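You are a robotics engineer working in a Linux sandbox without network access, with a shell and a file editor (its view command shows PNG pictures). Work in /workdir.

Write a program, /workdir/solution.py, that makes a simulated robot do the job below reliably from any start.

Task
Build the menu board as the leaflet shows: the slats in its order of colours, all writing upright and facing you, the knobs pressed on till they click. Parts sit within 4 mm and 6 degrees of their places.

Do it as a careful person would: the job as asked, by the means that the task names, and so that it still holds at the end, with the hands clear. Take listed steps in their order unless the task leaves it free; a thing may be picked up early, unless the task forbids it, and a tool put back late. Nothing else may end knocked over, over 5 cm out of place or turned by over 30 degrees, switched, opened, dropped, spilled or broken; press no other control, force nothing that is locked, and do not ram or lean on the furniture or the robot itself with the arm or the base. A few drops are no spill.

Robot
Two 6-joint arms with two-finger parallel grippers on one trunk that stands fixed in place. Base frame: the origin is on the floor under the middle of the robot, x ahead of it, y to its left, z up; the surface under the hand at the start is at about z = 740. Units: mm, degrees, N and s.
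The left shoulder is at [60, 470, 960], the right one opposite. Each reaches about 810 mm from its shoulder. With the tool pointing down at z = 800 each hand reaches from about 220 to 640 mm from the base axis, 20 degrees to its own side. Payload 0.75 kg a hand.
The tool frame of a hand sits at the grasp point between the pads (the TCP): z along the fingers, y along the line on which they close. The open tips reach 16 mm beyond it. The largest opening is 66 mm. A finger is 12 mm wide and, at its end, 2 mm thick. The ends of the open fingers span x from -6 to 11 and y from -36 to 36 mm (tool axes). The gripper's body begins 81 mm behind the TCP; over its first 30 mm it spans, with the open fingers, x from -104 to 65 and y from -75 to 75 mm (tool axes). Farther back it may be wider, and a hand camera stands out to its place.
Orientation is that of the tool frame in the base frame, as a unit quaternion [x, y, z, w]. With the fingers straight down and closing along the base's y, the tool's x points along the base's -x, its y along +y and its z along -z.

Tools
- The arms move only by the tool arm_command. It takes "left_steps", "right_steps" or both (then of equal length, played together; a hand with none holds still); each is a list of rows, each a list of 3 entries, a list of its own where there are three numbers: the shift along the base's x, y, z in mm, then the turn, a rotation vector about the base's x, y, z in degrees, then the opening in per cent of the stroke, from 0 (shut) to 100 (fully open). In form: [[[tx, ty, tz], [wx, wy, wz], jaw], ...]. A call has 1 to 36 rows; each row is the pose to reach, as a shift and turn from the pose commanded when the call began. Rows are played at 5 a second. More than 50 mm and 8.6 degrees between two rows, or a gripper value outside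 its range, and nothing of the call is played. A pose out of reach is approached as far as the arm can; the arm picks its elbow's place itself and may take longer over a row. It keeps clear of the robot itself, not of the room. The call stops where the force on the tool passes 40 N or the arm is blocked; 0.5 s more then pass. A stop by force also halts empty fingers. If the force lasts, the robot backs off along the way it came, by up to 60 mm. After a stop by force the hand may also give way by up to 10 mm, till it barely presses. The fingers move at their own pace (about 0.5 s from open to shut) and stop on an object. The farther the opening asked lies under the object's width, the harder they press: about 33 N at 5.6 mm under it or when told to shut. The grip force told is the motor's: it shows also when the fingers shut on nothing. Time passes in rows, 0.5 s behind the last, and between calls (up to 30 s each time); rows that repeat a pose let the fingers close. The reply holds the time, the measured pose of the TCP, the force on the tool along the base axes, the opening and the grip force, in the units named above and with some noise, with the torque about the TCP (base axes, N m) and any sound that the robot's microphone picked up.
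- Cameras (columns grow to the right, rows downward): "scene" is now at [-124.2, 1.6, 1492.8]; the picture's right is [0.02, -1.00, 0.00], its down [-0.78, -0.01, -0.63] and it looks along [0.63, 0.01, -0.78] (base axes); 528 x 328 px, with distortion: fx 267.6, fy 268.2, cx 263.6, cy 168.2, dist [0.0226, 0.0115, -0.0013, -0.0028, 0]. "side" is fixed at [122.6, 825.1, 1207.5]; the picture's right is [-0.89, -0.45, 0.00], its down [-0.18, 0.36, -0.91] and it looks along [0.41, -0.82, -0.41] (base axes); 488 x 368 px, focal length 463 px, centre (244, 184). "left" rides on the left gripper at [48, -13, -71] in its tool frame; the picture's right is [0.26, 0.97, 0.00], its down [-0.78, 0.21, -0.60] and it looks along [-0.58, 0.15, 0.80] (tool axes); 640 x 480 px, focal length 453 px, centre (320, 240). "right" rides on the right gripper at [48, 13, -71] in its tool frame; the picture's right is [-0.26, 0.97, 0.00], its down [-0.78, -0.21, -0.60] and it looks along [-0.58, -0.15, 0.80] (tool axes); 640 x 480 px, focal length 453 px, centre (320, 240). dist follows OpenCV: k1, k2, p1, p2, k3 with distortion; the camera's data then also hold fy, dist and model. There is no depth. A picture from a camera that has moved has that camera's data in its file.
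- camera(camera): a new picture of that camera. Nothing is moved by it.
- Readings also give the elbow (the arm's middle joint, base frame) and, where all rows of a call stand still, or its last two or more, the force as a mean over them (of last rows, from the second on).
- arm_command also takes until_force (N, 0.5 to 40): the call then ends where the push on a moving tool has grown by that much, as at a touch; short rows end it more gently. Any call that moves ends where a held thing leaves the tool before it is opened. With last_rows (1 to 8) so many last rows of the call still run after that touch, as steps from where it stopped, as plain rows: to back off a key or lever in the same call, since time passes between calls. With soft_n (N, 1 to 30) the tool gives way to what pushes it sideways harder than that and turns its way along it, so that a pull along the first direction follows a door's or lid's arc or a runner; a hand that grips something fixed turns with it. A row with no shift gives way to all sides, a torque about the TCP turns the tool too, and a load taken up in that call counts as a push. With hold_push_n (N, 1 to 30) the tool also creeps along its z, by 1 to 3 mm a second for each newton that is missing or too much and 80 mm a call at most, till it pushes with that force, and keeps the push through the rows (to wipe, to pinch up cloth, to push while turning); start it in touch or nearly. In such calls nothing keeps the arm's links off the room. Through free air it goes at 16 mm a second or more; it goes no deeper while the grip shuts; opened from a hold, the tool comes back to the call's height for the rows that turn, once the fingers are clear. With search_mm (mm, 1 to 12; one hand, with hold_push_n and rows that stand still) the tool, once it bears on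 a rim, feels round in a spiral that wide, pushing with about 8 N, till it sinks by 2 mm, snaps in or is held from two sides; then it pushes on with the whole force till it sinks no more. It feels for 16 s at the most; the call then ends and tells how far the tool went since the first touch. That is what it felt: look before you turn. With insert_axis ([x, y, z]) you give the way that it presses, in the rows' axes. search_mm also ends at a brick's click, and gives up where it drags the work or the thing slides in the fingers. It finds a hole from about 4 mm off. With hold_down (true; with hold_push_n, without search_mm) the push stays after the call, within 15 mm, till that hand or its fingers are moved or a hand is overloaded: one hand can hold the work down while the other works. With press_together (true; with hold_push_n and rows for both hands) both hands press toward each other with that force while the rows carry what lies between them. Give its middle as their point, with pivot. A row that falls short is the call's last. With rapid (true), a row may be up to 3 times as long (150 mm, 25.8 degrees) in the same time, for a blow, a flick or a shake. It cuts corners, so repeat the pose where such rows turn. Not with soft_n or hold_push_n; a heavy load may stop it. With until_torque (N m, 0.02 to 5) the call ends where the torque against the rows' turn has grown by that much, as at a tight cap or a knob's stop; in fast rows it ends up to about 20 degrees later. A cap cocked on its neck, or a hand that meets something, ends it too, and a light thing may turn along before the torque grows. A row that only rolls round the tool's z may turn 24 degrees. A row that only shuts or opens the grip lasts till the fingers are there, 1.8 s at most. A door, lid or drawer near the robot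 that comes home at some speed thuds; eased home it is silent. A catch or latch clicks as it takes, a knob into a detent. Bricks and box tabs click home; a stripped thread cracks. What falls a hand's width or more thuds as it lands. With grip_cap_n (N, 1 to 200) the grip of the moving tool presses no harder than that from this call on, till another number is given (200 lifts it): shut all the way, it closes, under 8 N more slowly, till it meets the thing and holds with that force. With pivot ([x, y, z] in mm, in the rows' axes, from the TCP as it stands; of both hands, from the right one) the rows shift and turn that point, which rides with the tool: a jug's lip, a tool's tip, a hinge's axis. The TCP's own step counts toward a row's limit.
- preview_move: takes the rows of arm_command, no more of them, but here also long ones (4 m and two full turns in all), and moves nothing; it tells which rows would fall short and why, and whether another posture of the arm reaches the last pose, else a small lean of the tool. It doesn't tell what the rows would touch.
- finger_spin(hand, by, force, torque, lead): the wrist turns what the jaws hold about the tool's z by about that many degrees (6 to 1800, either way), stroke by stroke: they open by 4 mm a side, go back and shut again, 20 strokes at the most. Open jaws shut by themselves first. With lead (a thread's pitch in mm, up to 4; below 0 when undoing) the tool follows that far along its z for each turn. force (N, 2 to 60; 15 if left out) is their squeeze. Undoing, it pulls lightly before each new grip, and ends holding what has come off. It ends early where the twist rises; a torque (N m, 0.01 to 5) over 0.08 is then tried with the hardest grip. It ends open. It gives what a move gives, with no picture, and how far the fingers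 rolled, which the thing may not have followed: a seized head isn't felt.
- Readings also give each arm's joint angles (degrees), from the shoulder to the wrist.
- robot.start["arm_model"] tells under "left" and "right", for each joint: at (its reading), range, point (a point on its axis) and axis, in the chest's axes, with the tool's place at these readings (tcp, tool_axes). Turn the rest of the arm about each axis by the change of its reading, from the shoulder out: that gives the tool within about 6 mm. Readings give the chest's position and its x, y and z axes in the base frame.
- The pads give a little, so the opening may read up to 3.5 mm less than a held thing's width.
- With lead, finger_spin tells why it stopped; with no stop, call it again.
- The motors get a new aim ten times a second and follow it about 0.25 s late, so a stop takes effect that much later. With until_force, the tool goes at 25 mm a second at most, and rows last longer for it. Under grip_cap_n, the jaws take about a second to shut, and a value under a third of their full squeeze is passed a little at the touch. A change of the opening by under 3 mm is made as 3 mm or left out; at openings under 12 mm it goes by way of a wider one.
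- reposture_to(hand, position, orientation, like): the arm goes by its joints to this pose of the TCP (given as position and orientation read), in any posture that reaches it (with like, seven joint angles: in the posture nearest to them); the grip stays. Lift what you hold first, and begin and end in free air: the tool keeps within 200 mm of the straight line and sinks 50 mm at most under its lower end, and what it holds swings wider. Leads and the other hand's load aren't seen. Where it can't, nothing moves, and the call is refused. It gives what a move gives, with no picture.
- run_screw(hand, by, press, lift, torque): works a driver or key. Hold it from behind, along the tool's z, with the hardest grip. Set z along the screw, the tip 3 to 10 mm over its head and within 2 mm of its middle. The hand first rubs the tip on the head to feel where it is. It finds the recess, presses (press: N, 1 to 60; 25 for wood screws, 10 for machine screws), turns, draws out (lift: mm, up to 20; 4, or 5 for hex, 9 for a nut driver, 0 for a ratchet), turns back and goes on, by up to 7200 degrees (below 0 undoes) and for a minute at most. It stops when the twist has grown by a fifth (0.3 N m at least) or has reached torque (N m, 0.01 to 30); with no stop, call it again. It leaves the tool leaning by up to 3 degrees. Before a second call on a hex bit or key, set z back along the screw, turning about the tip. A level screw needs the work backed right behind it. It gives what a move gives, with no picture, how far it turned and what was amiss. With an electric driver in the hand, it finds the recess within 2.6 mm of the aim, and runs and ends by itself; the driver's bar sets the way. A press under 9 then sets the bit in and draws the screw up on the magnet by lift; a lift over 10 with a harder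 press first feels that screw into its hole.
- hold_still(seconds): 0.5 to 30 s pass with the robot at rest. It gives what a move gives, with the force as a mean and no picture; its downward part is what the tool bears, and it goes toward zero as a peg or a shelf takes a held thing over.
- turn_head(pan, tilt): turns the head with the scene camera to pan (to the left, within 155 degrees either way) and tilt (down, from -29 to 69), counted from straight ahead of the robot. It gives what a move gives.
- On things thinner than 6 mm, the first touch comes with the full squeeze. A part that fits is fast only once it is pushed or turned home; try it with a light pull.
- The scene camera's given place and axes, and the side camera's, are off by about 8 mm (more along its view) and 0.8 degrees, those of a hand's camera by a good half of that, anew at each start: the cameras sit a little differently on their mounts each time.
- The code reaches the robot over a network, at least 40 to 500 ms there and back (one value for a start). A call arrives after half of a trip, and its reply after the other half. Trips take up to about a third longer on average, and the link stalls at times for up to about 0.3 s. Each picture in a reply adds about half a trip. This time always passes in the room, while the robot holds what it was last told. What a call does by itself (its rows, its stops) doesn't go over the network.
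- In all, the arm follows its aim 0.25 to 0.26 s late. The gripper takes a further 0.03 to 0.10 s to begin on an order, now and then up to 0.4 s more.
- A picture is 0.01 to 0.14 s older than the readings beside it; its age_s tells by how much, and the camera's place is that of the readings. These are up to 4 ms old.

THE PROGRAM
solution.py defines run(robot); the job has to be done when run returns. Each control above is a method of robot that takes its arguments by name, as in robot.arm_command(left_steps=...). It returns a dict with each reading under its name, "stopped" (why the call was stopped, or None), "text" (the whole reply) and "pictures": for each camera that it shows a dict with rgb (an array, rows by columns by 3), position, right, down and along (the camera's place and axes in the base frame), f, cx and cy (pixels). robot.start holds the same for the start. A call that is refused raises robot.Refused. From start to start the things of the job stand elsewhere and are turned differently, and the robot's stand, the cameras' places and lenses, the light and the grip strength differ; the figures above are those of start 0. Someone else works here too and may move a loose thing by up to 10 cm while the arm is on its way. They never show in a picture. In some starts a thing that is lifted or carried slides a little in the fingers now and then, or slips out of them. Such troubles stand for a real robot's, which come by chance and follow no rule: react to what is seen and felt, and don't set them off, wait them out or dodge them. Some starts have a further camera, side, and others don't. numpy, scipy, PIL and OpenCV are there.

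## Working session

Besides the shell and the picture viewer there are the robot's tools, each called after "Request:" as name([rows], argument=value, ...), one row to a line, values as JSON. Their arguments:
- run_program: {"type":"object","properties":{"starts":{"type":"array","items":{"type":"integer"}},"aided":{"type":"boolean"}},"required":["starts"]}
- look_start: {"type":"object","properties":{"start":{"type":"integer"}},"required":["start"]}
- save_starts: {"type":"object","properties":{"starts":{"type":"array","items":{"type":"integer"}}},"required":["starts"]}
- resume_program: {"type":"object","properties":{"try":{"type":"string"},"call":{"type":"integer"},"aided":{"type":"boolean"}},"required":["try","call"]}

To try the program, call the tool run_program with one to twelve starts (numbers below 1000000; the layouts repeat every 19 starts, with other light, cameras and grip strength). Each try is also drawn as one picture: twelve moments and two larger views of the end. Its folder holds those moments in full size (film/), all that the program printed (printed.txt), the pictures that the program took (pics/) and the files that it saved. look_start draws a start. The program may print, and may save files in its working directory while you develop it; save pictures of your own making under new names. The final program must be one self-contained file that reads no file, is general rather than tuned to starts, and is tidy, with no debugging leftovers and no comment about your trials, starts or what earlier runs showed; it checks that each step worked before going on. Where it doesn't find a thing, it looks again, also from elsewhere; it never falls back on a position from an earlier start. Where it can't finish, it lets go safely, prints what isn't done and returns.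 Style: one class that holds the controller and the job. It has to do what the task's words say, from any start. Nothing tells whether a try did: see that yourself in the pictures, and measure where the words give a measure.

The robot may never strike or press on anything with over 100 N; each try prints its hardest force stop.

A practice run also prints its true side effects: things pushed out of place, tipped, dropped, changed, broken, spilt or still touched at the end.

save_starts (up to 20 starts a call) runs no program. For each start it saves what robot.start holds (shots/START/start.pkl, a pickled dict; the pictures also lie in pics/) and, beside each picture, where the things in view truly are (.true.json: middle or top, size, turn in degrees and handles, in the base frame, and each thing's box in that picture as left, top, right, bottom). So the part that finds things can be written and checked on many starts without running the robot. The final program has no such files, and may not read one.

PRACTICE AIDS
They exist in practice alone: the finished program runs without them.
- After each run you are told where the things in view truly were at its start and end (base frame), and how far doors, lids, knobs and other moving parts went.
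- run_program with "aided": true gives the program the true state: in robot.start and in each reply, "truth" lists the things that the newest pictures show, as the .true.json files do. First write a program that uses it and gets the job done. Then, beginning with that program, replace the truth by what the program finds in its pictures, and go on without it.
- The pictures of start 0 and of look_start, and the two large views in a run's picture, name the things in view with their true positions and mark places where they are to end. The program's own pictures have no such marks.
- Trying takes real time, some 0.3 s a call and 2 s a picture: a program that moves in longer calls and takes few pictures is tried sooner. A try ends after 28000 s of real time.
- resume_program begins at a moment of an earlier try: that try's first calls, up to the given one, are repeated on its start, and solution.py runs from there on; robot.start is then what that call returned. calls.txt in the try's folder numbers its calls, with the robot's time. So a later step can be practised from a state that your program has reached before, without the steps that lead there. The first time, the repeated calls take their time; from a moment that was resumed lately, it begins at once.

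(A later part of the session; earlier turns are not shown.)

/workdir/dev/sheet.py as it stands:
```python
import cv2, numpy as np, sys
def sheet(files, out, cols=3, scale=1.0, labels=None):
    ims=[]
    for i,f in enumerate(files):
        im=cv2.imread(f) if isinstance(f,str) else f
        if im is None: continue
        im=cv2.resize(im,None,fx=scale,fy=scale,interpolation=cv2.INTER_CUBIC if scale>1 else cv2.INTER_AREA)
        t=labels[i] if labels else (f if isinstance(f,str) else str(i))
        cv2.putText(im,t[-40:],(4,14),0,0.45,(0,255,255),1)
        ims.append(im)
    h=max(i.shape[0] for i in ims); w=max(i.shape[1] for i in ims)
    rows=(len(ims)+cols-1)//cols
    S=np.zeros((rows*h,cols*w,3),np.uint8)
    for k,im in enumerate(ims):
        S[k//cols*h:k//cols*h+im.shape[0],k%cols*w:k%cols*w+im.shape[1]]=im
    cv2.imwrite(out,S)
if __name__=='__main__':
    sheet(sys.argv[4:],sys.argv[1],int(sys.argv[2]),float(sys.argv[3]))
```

Request:
run_program(starts=[0], aided=true)

```text
start 0: the program ran to its end; ended at 72 s after 55 calls; force stops 0; side effects: none; picture: runs/003_start0/film.png
truly, at the start (base frame, mm): menu board foot middle [556.0, -10.0, 755.0], turned -134.0 degrees; grooved post middle [346.0, -315.0, 839.0], turned -98.0 degrees; grooved post middle [425.0, -326.0, 839.0], turned -98.0 degrees; grooved post middle [505.0, -337.0, 839.0], turned -98.0 degrees; dish slat middle [458.0, 287.0, 761.0], turned -101.0 degrees; dish slat middle [340.0, 311.0, 761.0], turned -101.0 degrees; dish slat middle [517.0, 276.0, 761.0], turned -101.0 degrees; dish slat middle [399.0, 299.0, 761.0], turned -101.0 degrees; price slat middle [474.0, -229.0, 761.0], turned -95.0 degrees; price slat middle [593.0, -240.0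, 761.0], turned -95.0 degrees; price slat middle [414.0, -224.0, 761.0], turned -95.0 degrees; price slat middle [534.0, -234.0, 761.0], turned -95.0 degrees; top rail middle [372.0, 30.0, 753.0], turned 95.0 degrees; post knob middle [658.0, -353.0, 753.0], turned -168.0 degrees; post knob middle [308.0, -64.0, 753.0], turned 155.0 degrees; post knob middle [309.0, -170.0, 753.0], turned -25.0 degrees
truly, at the end (base frame, mm): menu board foot middle [556.0, -10.0, 755.0], turned -134.0 degrees; grooved post middle [346.0, -315.0, 839.0], turned -98.0 degrees; grooved post middle [425.0, -326.0, 839.0], turned -98.0 degrees; grooved post middle [505.0, -337.0, 839.0], turned -98.0 degrees; dish slat middle [458.0, 287.0, 761.0], turned -101.0 degrees; dish slat middle [340.0, 311.0, 761.0], turned -101.0 degrees; dish slat middle [517.0, 276.0, 761.0], turned -101.0 degrees; dish slat middle [399.0, 299.0, 761.0], turned -101.0 degrees; price slat middle [474.0, -229.0, 761.0], turned -95.0 degrees; price slat middle [593.0, -240.0, 761.0], turned -95.0 degrees; price slat middle [414.0, -224.0, 761.0], turned -95.0 degrees; price slat middle [534.0, -234.0, 761.0], turned -95.0 degrees; top rail middle [372.0, 30.0, 753.0], turned 95.0 degrees; post knob middle [658.0, -353.0, 753.0], turned -168.0 degrees; post knob middle [308.0, -64.0, 753.0], turned 155.0 degrees; post knob middle [309.0, -170.0, 753.0], turned -25.0 degrees
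post right [ 393. -318.  995.] [394.4, -315.7, 993.2] None []
post right [ 346. -310.  971.] [349.4, -311.5, 975.9] None []
post right [ 350. -313.  971.] [350.2, -311.5, 970.9] None []
post right [ 430. -326.  971.] [425.8, -324.9, 971.1] None []
post right [ 400 -200 1000] [398.8, -200.4, 1000.8] None []
post right [ 441. -213.  952.] [440.3, -214.3, 953.1] None []
mid right [ 400 -150 1000] [399.1, -150.3, 988.9] None []
foot right [ 446. -103.  852.] [442.6, -106.2, 850.8] None []
foot right [ 467. -101.  816.] [462.8, -101.9, 814.3] None []
foot right [485. -72. 871.] [485.4, -77.2, 855.7] None []
rail right [379. -78. 822.] [379.2, -82.0, 812.2] None []
rail right [318.   9. 867.] [314.3, 4.1, 852.8] None []
knob right [306. -65. 797.] [303.1, -68.3, 789.6] None []
price right [ 399. -220.  824.] [396.6, -221.9, 819.2] None []
mid right [ 350 -100  900] [348.8, -104.7, 899.8] None []
mid right [ 350 -100  900] [349.1, -104.6, 899.8] None []
mid right [ 350 -100  950] [349.2, -103.4, 939.1] None []
dish left [364. 290. 869.] [362.2, 288.7, 879.2] None []
dish left [374. 326. 869.] [371.6, 324.4, 875.8] None []
mid left [ 330  250 1020] [329.2, 252.5, 1019.2] None []
gripper left [ 340  130 1000] [337.7, 129.6, 1008.0] None []
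mid right [ 350 -100  950] [348.8, -100.6, 943.7] None []
mid right [ 350 -100  950] [347.6, -102.1, 948.4] None []
mid right [ 350 -100  950] [351.4, -102.9, 943.5] None []
mid right [ 350 -100  950] [350.2, -103.0, 949.4] None []
```

```bash
cd /workdir; ls runs/003_start0 runs/003_start0/pics | head -80 | tr '\n' ' '; python3 - <<'E'
import cv2,sys,pickle
sys.path.insert(0,'dev')
from sheet import sheet
L=pickle.load(open('runs/003_start0/log.pkl','rb'))['log']
ims=[l['pic']['rgb'][:,:,::-1].copy() for l in L]
sheet(ims[:9],'dev/a.png',3,1.0)
sheet(ims[9:18],'dev/b.png',3,1.0,[str(i) for i in range(9,18)])
sheet([ims[i] for i in (18,20,22,24,26,28)],'dev/c.png',3,1.0)
E
```

```text
runs/003_start0: calls.txt film film.png log.pkl pics printed.txt solution.py  runs/003_start0/pics: 000_left.json 000_left.png 000_right.json 000_right.png 000_scene.json 000_scene.png 000_side.json 000_side.png 003_right.json 003_right.png 006_right.json 006_right.png 008_right.json 008_right.png 011_right.json 011_right.png 013_right.json 013_right.png 015_right.json 015_right.png 018_right.json 018_right.png 021_right.json 021_right.png 023_right.json 023_right.png 025_right.json 025_right.png 028_right.json 028_right.png 030_right.json 030_right.png 032_right.json 032_right.png 035_right.json 035_right.png 037_right.json 037_right.png 040_right.json 040_right.png 042_right.json 042_right.png 044_left.json 044_left.png 047_left.json 047_left.png 049_left.json 049_left.png 052_left.json 052_left.png 054_right.json 054_right.png 055_left.json 055_left.png 058_right.json 058_right.png 059_left.json 059_left.png 062_right.json 062_right.png 063_left.json 063_left.png 065_right.json 065_right.png 066_left.json 066_left.png 
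```

View /workdir/dev/a.png

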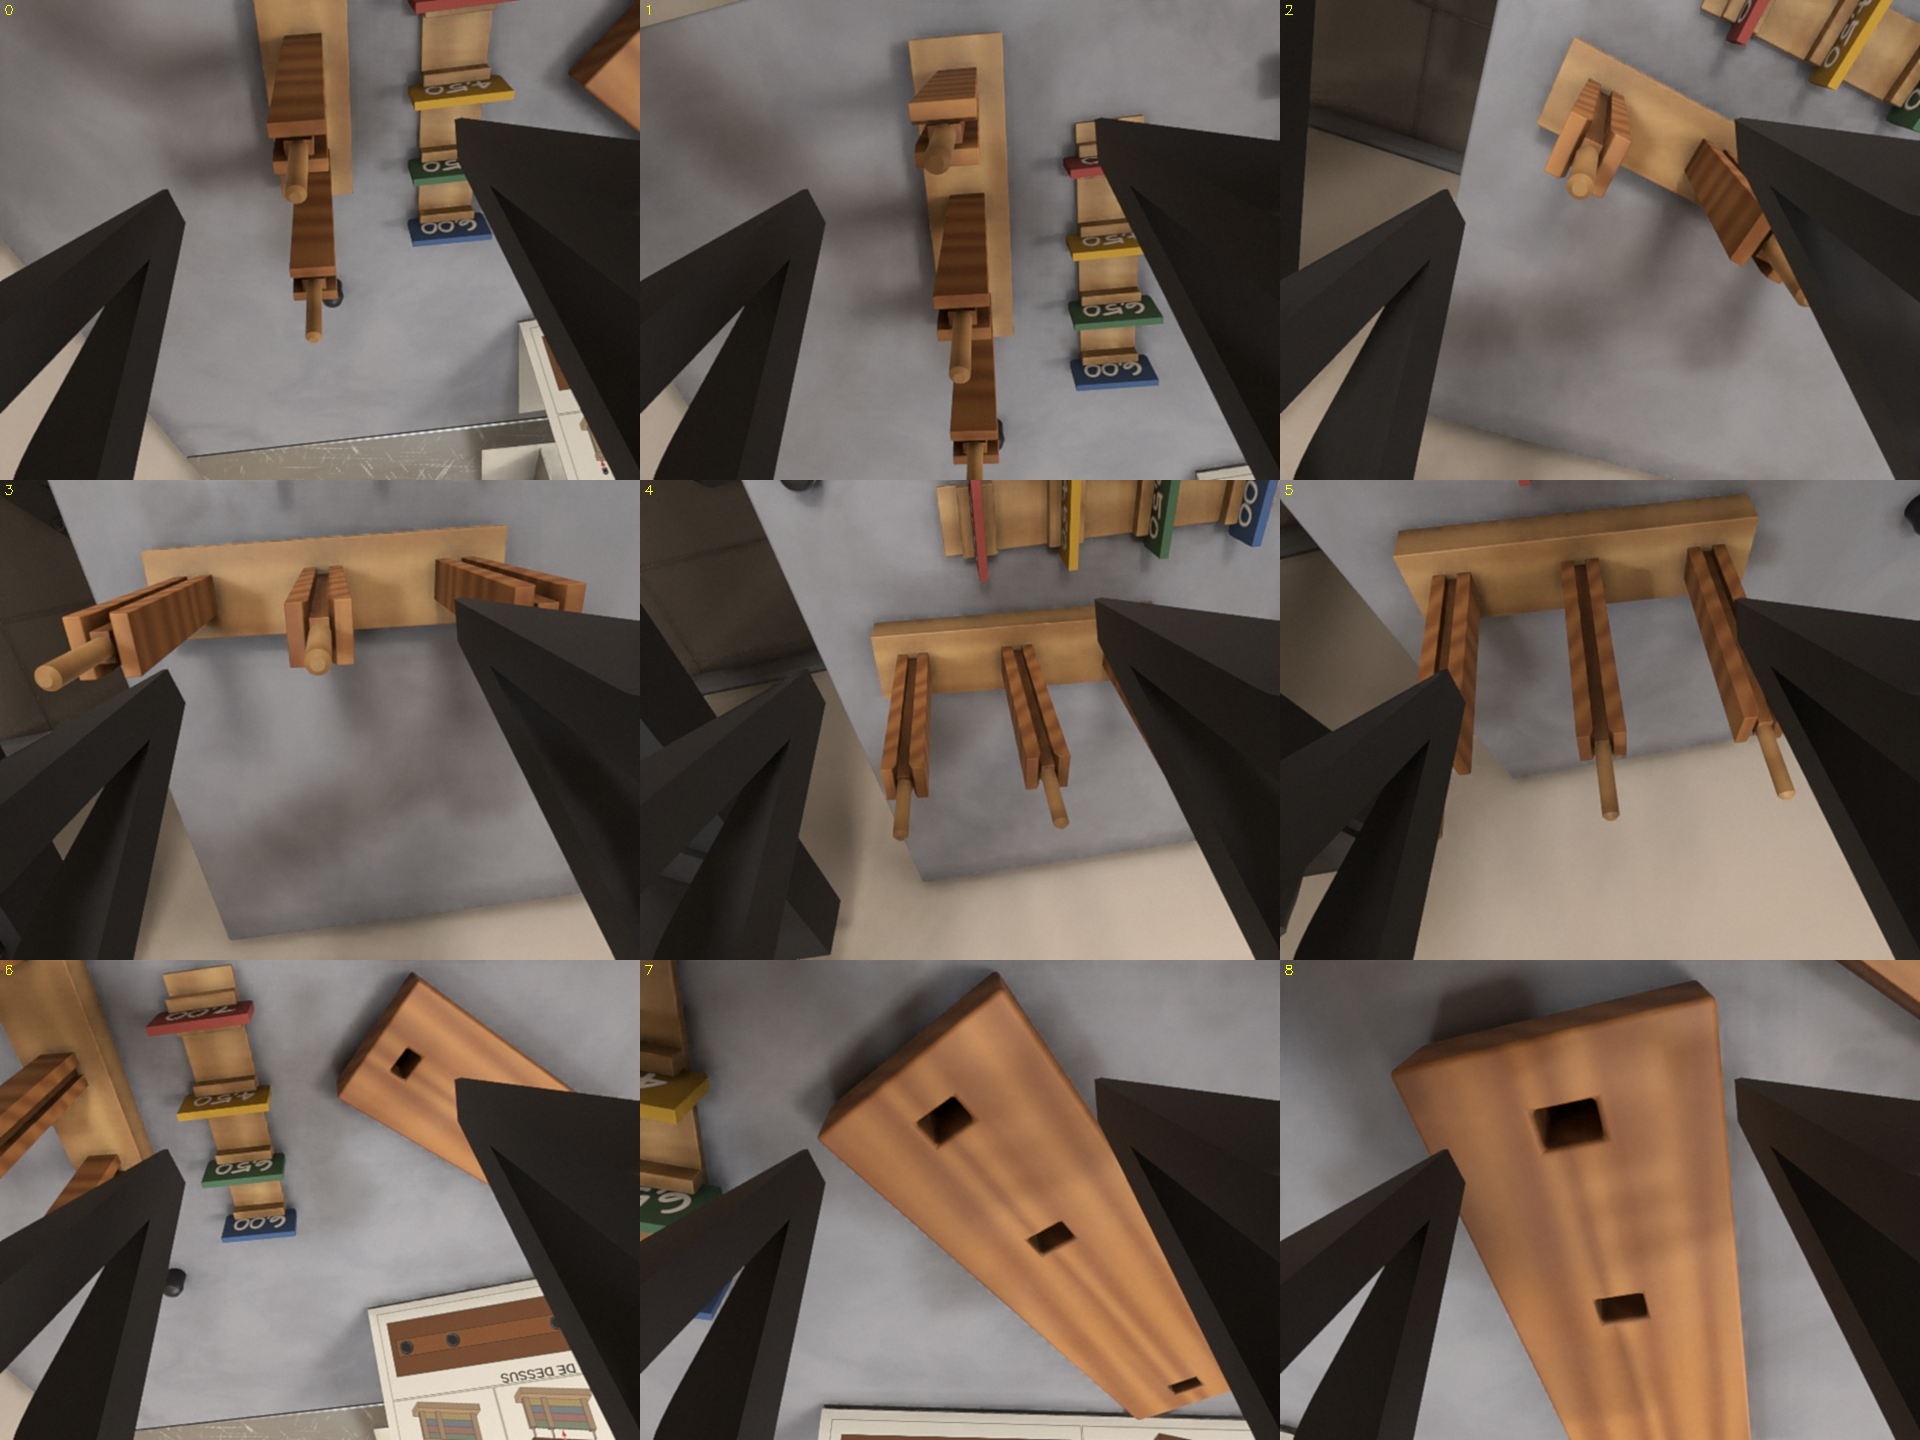

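View /workdir/dev/b.png

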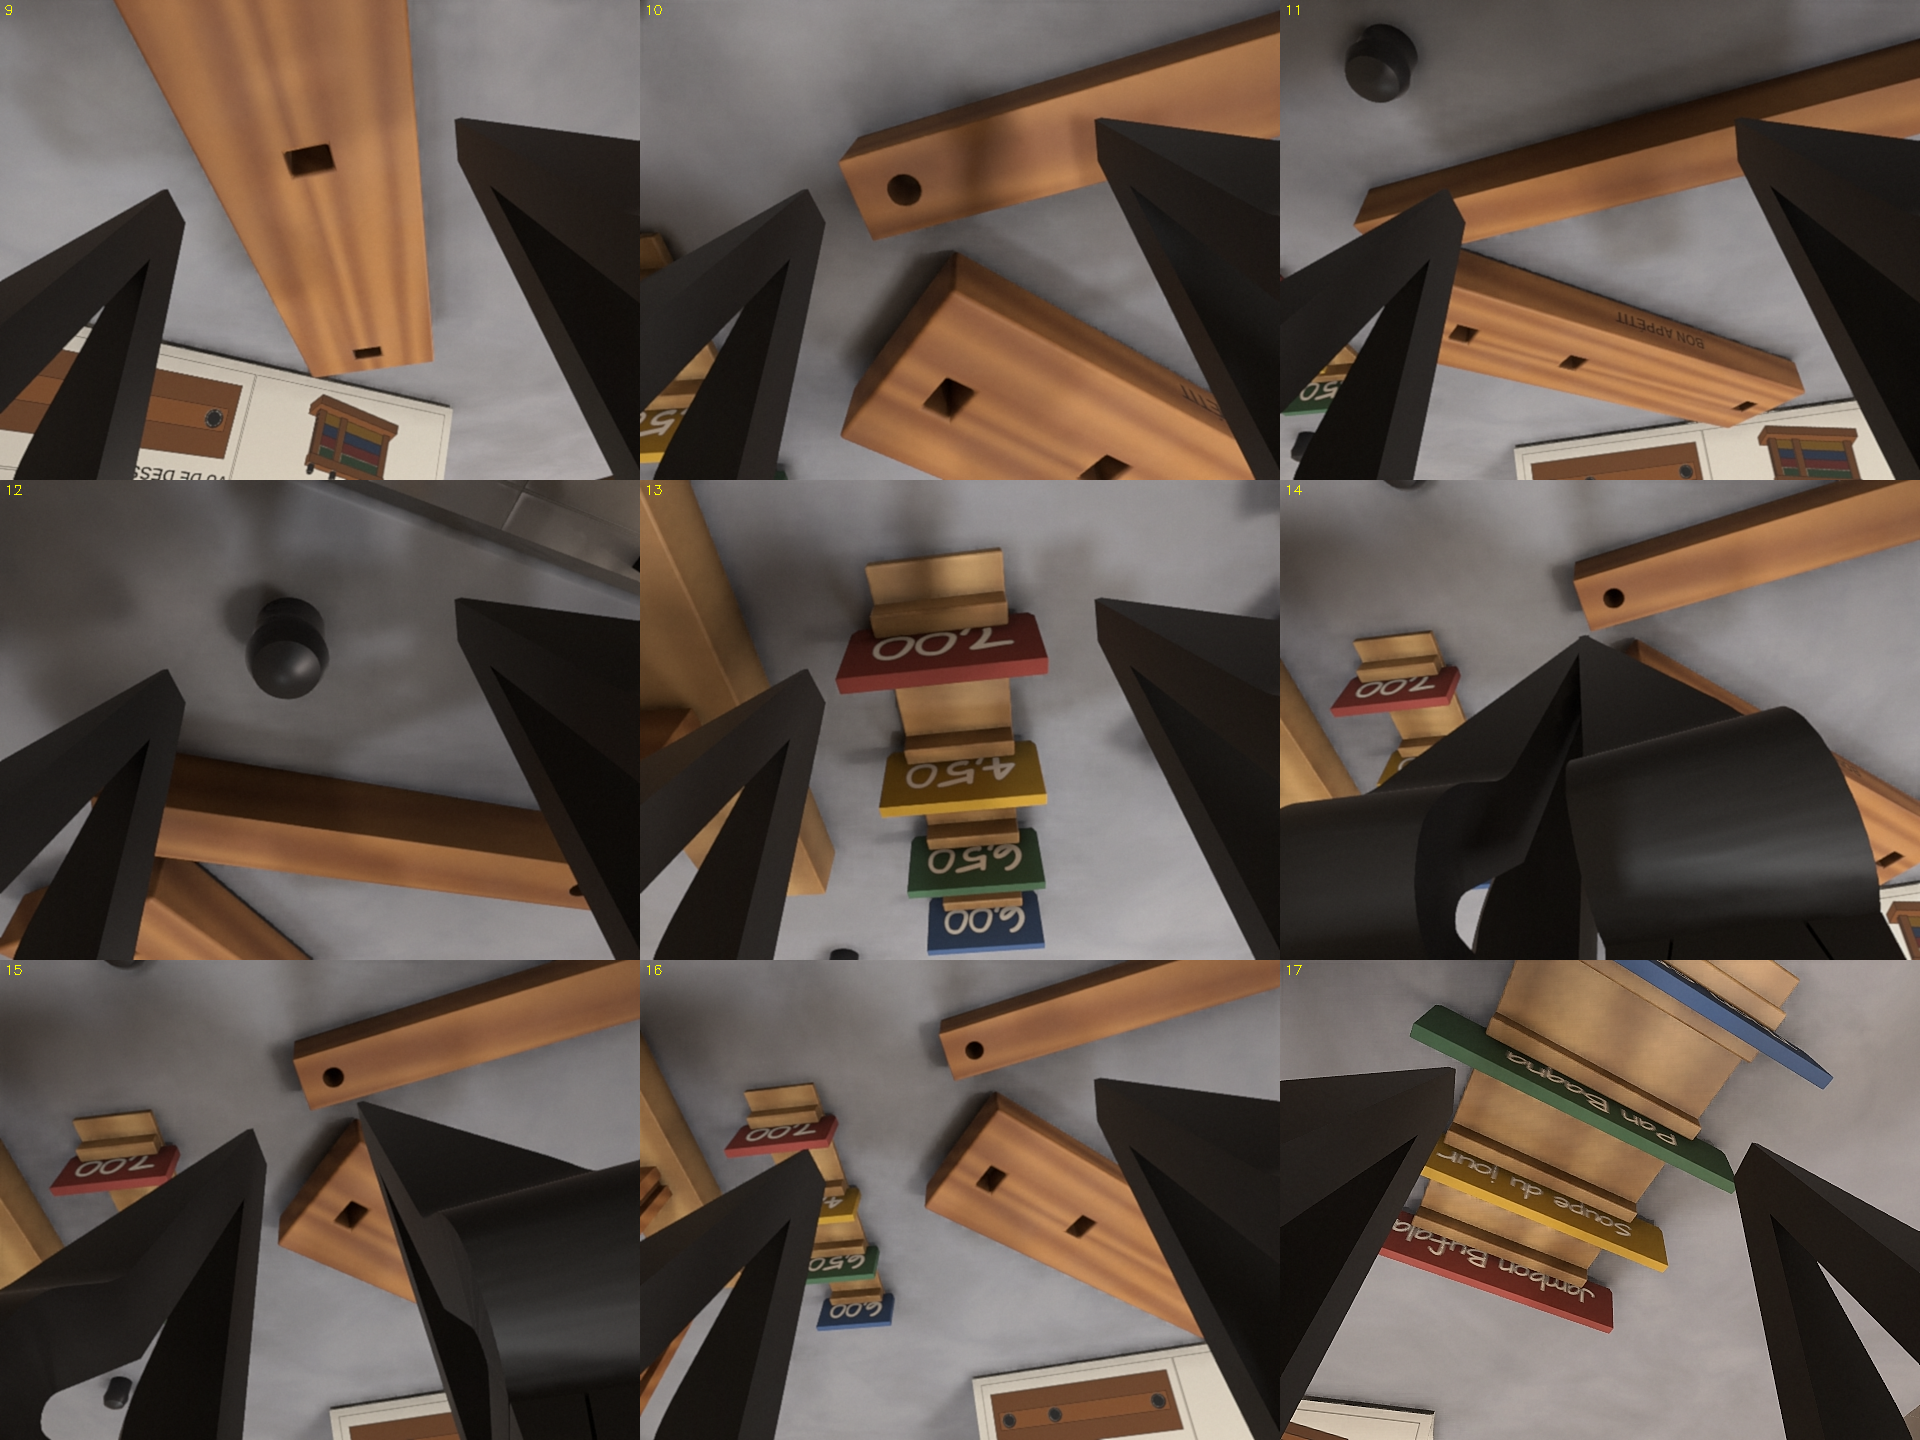

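View /workdir/dev/c.png

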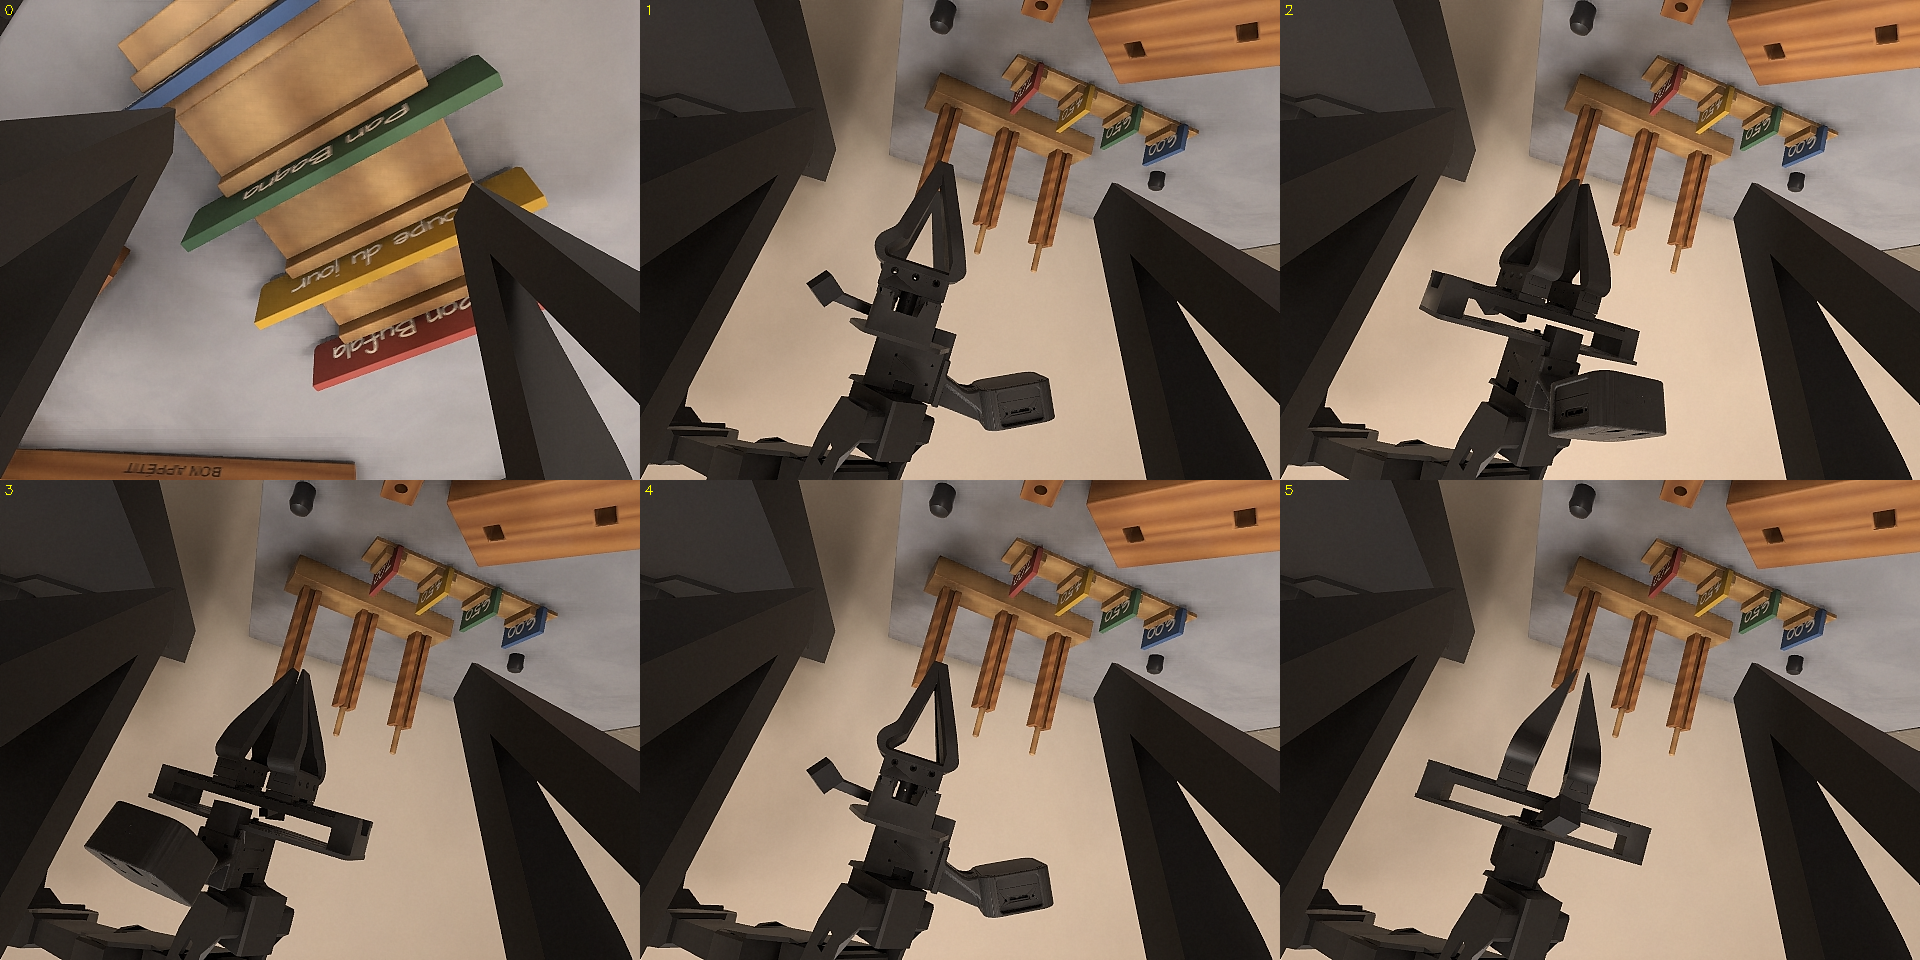

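```bash
cd /workdir; python3 - <<'E'
import cv2,sys,pickle,numpy as np
from scipy.spatial.transform import Rotation as Rot
sys.path.insert(0,'dev')
from sheet import sheet
np.set_printoptions(precision=3,suppress=True,linewidth=160)
ims=[]
for s in range(12):
    for h in('left','right'):
        ims.append(cv2.imread(f'shots/{s}/pics/000_{h}.png'))
sheet(ims,'dev/a.png',6,0.5)
D=pickle.load(open('runs/003_start0/log.pkl','rb'))
def fk(m,q):
    R=np.eye(3);t=np.zeros(3)
    for i in range(7):
        a=np.array(m['axis'][i]); 
        if not a.any(): continue
        Ri=Rot.from_rotvec(a/np.linalg.norm(a)*(q[i]-m['at'][i]),degrees=True).as_matrix(); p=np.array(m['point'][i])
        t=t+R@(p-Ri@p); R=R@Ri
    return R@np.array(m['tcp'])+t+[0,0,960],R@np.array(m['tool_axes']).T
for l in D['log'][:20]:
    h=l['hand'];r=l['read'];p=l['pic']
    P,R=fk(D['model'][h],r[h+'_joint angles'])
    Rr=Rot.from_quat(r[h+'_orientation']).as_matrix()
    C=np.array([p['right'],p['down'],p['along']]).T
    print(h,P-r[h+'_position'],Rot.from_matrix(R@Rr.T).as_rotvec(degrees=True),Rr.T@(p['position']-r[h+'_position']),Rot.from_matrix(Rr.T@C).as_rotvec(degrees=True),r['chest position'])
for s in range(19):
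    st=pickle.load(open(f'shots/{s}/start.pkl','rb'))
    o=[]
    for h in('left','right'):
        p=st['pictures'][h];Rr=Rot.from_quat(st[h+'_orientation']).as_matrix();C=np.array([p['right'],p['down'],p['along']]).T
        o+=[Rr.T@(p['position']-st[h+'_position']),Rot.from_matrix(Rr.T@C).as_rotvec(degrees=True),p['f'],p.get('dist')]
    print(s,*o)
E
```

```text
right [ 0.055  0.211 -0.164] [-0.006  0.     0.053] [ 48.784  12.158 -70.93 ] [-25.694 -33.438 100.784] [0.3, 0.2, 960.0]
right [ 0.129 -0.273  0.081] [ 0.043  0.021 -0.095] [ 48.606  12.314 -70.756] [-25.755 -33.427 100.828] [0.3, 0.2, 960.0]
right [-0.444  0.248  0.001] [0.042 0.061 0.122] [ 48.201  12.185 -70.744] [-25.754 -33.378 100.736] [0.3, 0.2, 960.0]
right [-0.181  0.146  0.119] [-0.017  0.016  0.14 ] [ 47.507  12.358 -71.116] [-25.743 -33.335 100.815] [0.3, 0.2, 960.0]
right [-0.177  0.077 -0.17 ] [0.004 0.064 0.022] [ 47.846  12.281 -70.941] [-25.667 -33.388 100.845] [0.3, 0.2, 960.0]
right [-0.383 -0.153 -0.51 ] [-0.099  0.123 -0.035] [ 47.662  12.055 -70.956] [-25.699 -33.405 100.841] [0.3, 0.2, 960.0]
right [ 0.289 -0.243 -0.039] [ 0.035  0.004 -0.211] [ 48.48   12.581 -70.99 ] [-25.712 -33.429 100.959] [0.3, 0.2, 960.0]
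right [ 0.031 -0.269  0.164] [ 0.049 -0.023  0.025] [ 48.654  12.769 -70.819] [-25.731 -33.427 100.826] [0.3, 0.2, 960.0]
right [-0.368 -0.07  -0.477] [-0.037  0.027 -0.009] [ 48.797  12.705 -70.738] [-25.647 -33.473 100.839] [0.3, 0.2, 960.0]
right [0.027 0.024 0.389] [ 0.107 -0.072 -0.013] [ 48.762  12.742 -70.936] [-25.737 -33.488 100.804] [0.3, 0.2, 960.0]
right [ 0.185 -0.066  0.029] [ 0.061 -0.012 -0.062] [ 48.816  12.39  -70.741] [-25.698 -33.442 100.847] [0.3, 0.2, 960.0]
right [ 0.059 -0.156 -0.575] [ 0.044 -0.045 -0.007] [ 48.636  12.268 -70.938] [-25.808 -33.442 100.752] [0.3, 0.2, 960.0]
right [ 0.255 -0.472  0.154] [-0.083  0.044  0.013] [ 48.822  12.676 -71.098] [-25.601 -33.422 100.723] [0.3, 0.2, 960.0]
right [-0.074 -0.371 -0.301] [-0.071  0.05  -0.102] [ 48.6    12.372 -70.685] [-25.645 -33.502 100.823] [0.3, 0.2, 960.0]
right [-0.332  0.134  0.377] [ 0.05   0.083 -0.037] [ 48.482  12.344 -71.242] [-25.651 -33.342 100.868] [0.3, 0.2, 960.0]
right [-0.111  0.168  0.058] [-0.008  0.009 -0.002] [ 48.582  12.345 -71.143] [-25.698 -33.406 100.826] [0.3, 0.2, 960.0]
right [-0.259 -0.162 -0.47 ] [-0.05   0.076 -0.032] [ 48.498  12.455 -70.857] [-25.717 -33.476 100.806] [0.3, 0.2, 960.0]
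left [-0.083  0.017 -0.217] [ 0.029  0.031 -0.101] [ 47.257 -13.005 -70.426] [-31.144 -24.09   72.48 ] [0.3, 0.2, 960.0]
left [-0.039 -0.212 -0.115] [-0.057  0.007 -0.075] [ 47.295 -11.904 -70.479] [-31.236 -24.087  72.541] [0.3, 0.2, 960.0]
left [ 0.2   -0.072  0.422] [-0.047 -0.055 -0.01 ] [ 47.435 -11.975 -70.579] [-31.204 -24.035  72.5  ] [0.3, 0.2, 960.0]
0 [ 47.21  -12.766 -70.512] [-31.091 -24.086  72.437] 453.2 None [ 48.477  12.477 -70.972] [-25.747 -33.534 100.828] 453.2 None
1 [ 47.672 -11.971 -70.483] [-31.153 -23.873  72.351] 453.2 None [ 47.745  11.711 -70.759] [-25.771 -33.238 100.778] 453.2 None
2 [ 47.715 -11.374 -70.277] [-31.143 -24.03   72.293] 453.2 None [ 47.623  11.887 -70.911] [-25.668 -33.36  100.794] 453.2 None
3 [ 48.994 -12.782 -70.485] [-31.139 -23.992  72.425] 453.2 None [ 47.428  13.432 -70.923] [-25.804 -33.406 100.869] 453.2 None
4 [ 47.251 -13.007 -70.495] [-31.15  -23.937  72.461] 453.2 None [ 48.658  12.74  -70.993] [-25.576 -33.341 100.83 ] 453.2 None
5 [ 47.822 -13.571 -70.608] [-31.091 -23.935  72.383] 453.2 None [ 48.298  13.04  -70.786] [-25.655 -33.393 100.81 ] 453.2 None
6 [ 48.096 -13.882 -70.022] [-31.13  -23.955  72.418] 453.2 None [ 51.244  14.238 -68.593] [-25.675 -33.349 100.84 ] 453.2 None
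7 [ 48.948 -13.287 -70.292] [-31.086 -23.9    72.438] 453.2 None [ 47.884  13.492 -70.937] [-25.775 -33.298 100.807] 453.2 None
8 [ 47.451 -13.076 -70.503] [-31.102 -23.91   72.458] 453.2 None [ 48.856  12.527 -70.834] [-25.65  -33.423 100.784] 453.2 None
9 [ 47.369 -12.371 -70.395] [-31.125 -23.988  72.387] 453.2 None [ 48.475  12.364 -70.819] [-25.661 -33.422 100.861] 453.2 None
10 [ 47.531 -13.817 -70.4  ] [-31.022 -24.018  72.478] 453.2 None [ 49.072  13.141 -71.082] [-25.57  -33.451 100.901] 453.2 None
11 [ 47.762 -11.567 -70.231] [-31.171 -23.945  72.431] 453.2 None [ 48.03   11.979 -70.669] [-25.676 -33.439 100.787] 453.2 None
12 [ 46.937 -12.374 -70.409] [-31.123 -24.019  72.449] 453.2 None [ 48.852  11.987 -70.555] [-25.727 -33.433 100.783] 453.2 None
13 [ 48.875 -12.824 -70.267] [-31.168 -23.957  72.389] 453.2 None [ 47.463  13.522 -71.315] [-25.74  -33.314 100.841] 453.2 None
14 [ 47.44  -12.114 -70.57 ] [-31.214 -23.989  72.511] 453.2 None [ 48.133  12.163 -70.818] [-25.699 -33.346 100.873] 453.2 None
15 [ 47.603 -11.538 -69.894] [-31.237 -24.094  72.478] 453.2 None [ 47.518  11.866 -71.021] [-25.821 -33.344 100.907] 453.2 None
16 [ 47.109 -12.47  -70.308] [-31.077 -24.08   72.425] 453.2 None [ 48.499  12.458 -70.73 ] [-25.626 -33.386 100.887] 453.2 None
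17 [ 47.886 -13.924 -70.19 ] [-31.176 -24.003  72.443] 453.2 None [ 48.37   13.252 -70.843] [-25.696 -33.355 100.895] 453.2 None
18 [ 48.177 -13.328 -70.438] [-31.107 -23.975  72.331] 453.2 None [ 48.192  13.218 -71.245] [-25.646 -33.462 100.755] 453.2 None
```

View /workdir/dev/a.png

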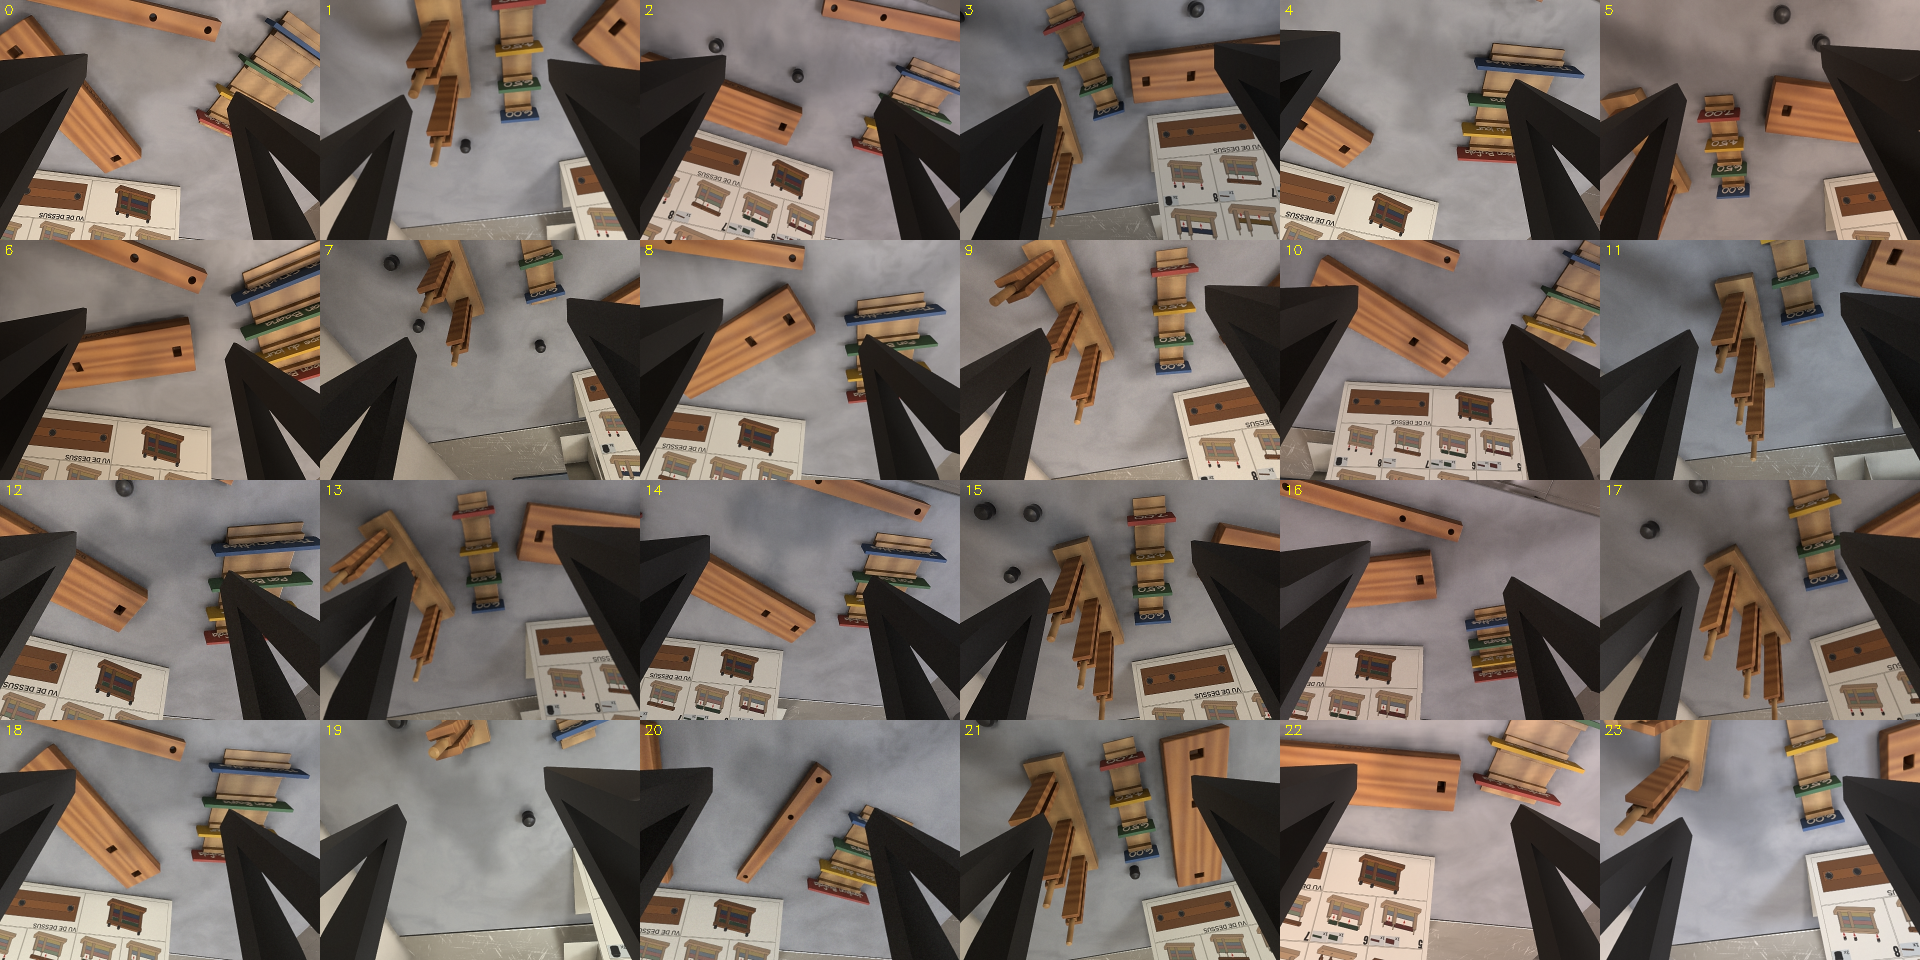

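```bash
cd /workdir; python3 -c "import matplotlib; print(matplotlib.__version__)"; python3 - <<'E'
import cv2,sys,pickle,numpy as np
sys.path.insert(0,'dev')
from sheet import sheet
ims=[]
def plot(rgb):
    f=cv2.GaussianBlur(rgb.astype(np.float32),(0,0),0.8)+4
    u=np.log(f[...,0]/f[...,1]);v=np.log(f[...,2]/f[...,1]);L=f.mean(2)
    g=(L>60)&(np.hypot(u,v)<0.25)
    u-=np.median(u[g]);v-=np.median(v[g])
    S=np.full((400,400,3),255,np.uint8)
    for k in np.arange(-1.5,1.6,0.25):
        c=int(150+k*200); cv2.line(S,(c,0),(c,400),(200,200,200) if k else (0,0,0))
        c=int(100-k*200); cv2.line(S,(0,c),(400,c),(200,200,200) if k else (0,0,0))
    gr=np.hypot(cv2.Sobel(L,cv2.CV_32F,1,0),cv2.Sobel(L,cv2.CV_32F,0,1))<25
    x=np.clip(150+u*200,0,399).astype(int);y=np.clip(100-v*200,0,399).astype(int)
    S[y[gr],x[gr]]=rgb[gr][:,::-1]
    return S
for s in range(10):
    st=pickle.load(open(f'shots/{s}/start.pkl','rb'))
    for h in('left','right'): ims.append(plot(st['pictures'][h]['rgb']))
sheet(ims,'dev/a.png',5,1)
L=pickle.load(open('runs/003_start0/log.pkl','rb'))['log']
f=lambda i,x,y,w=160,h=120:L[i]['pic']['rgb'][y:y+h,x:x+w,::-1].copy()
sheet([f(0,220,100),f(1,220,70),f(2,230,90),f(3,250,90),f(3,20,90),f(5,240,230),f(8,220,110),f(12,210,110),f(10,180,120),f(13,200,60),f(5,240,50),f(8,320,10)],'dev/b.png',4,3)
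E
```

```text
Traceback (most recent call last):
  File "<string>", line 1, in <module>
    import matplotlib; print(matplotlib.__version__)
    ^^^^^^^^^^^^^^^^^
ModuleNotFoundError: No module named 'matplotlib'
```

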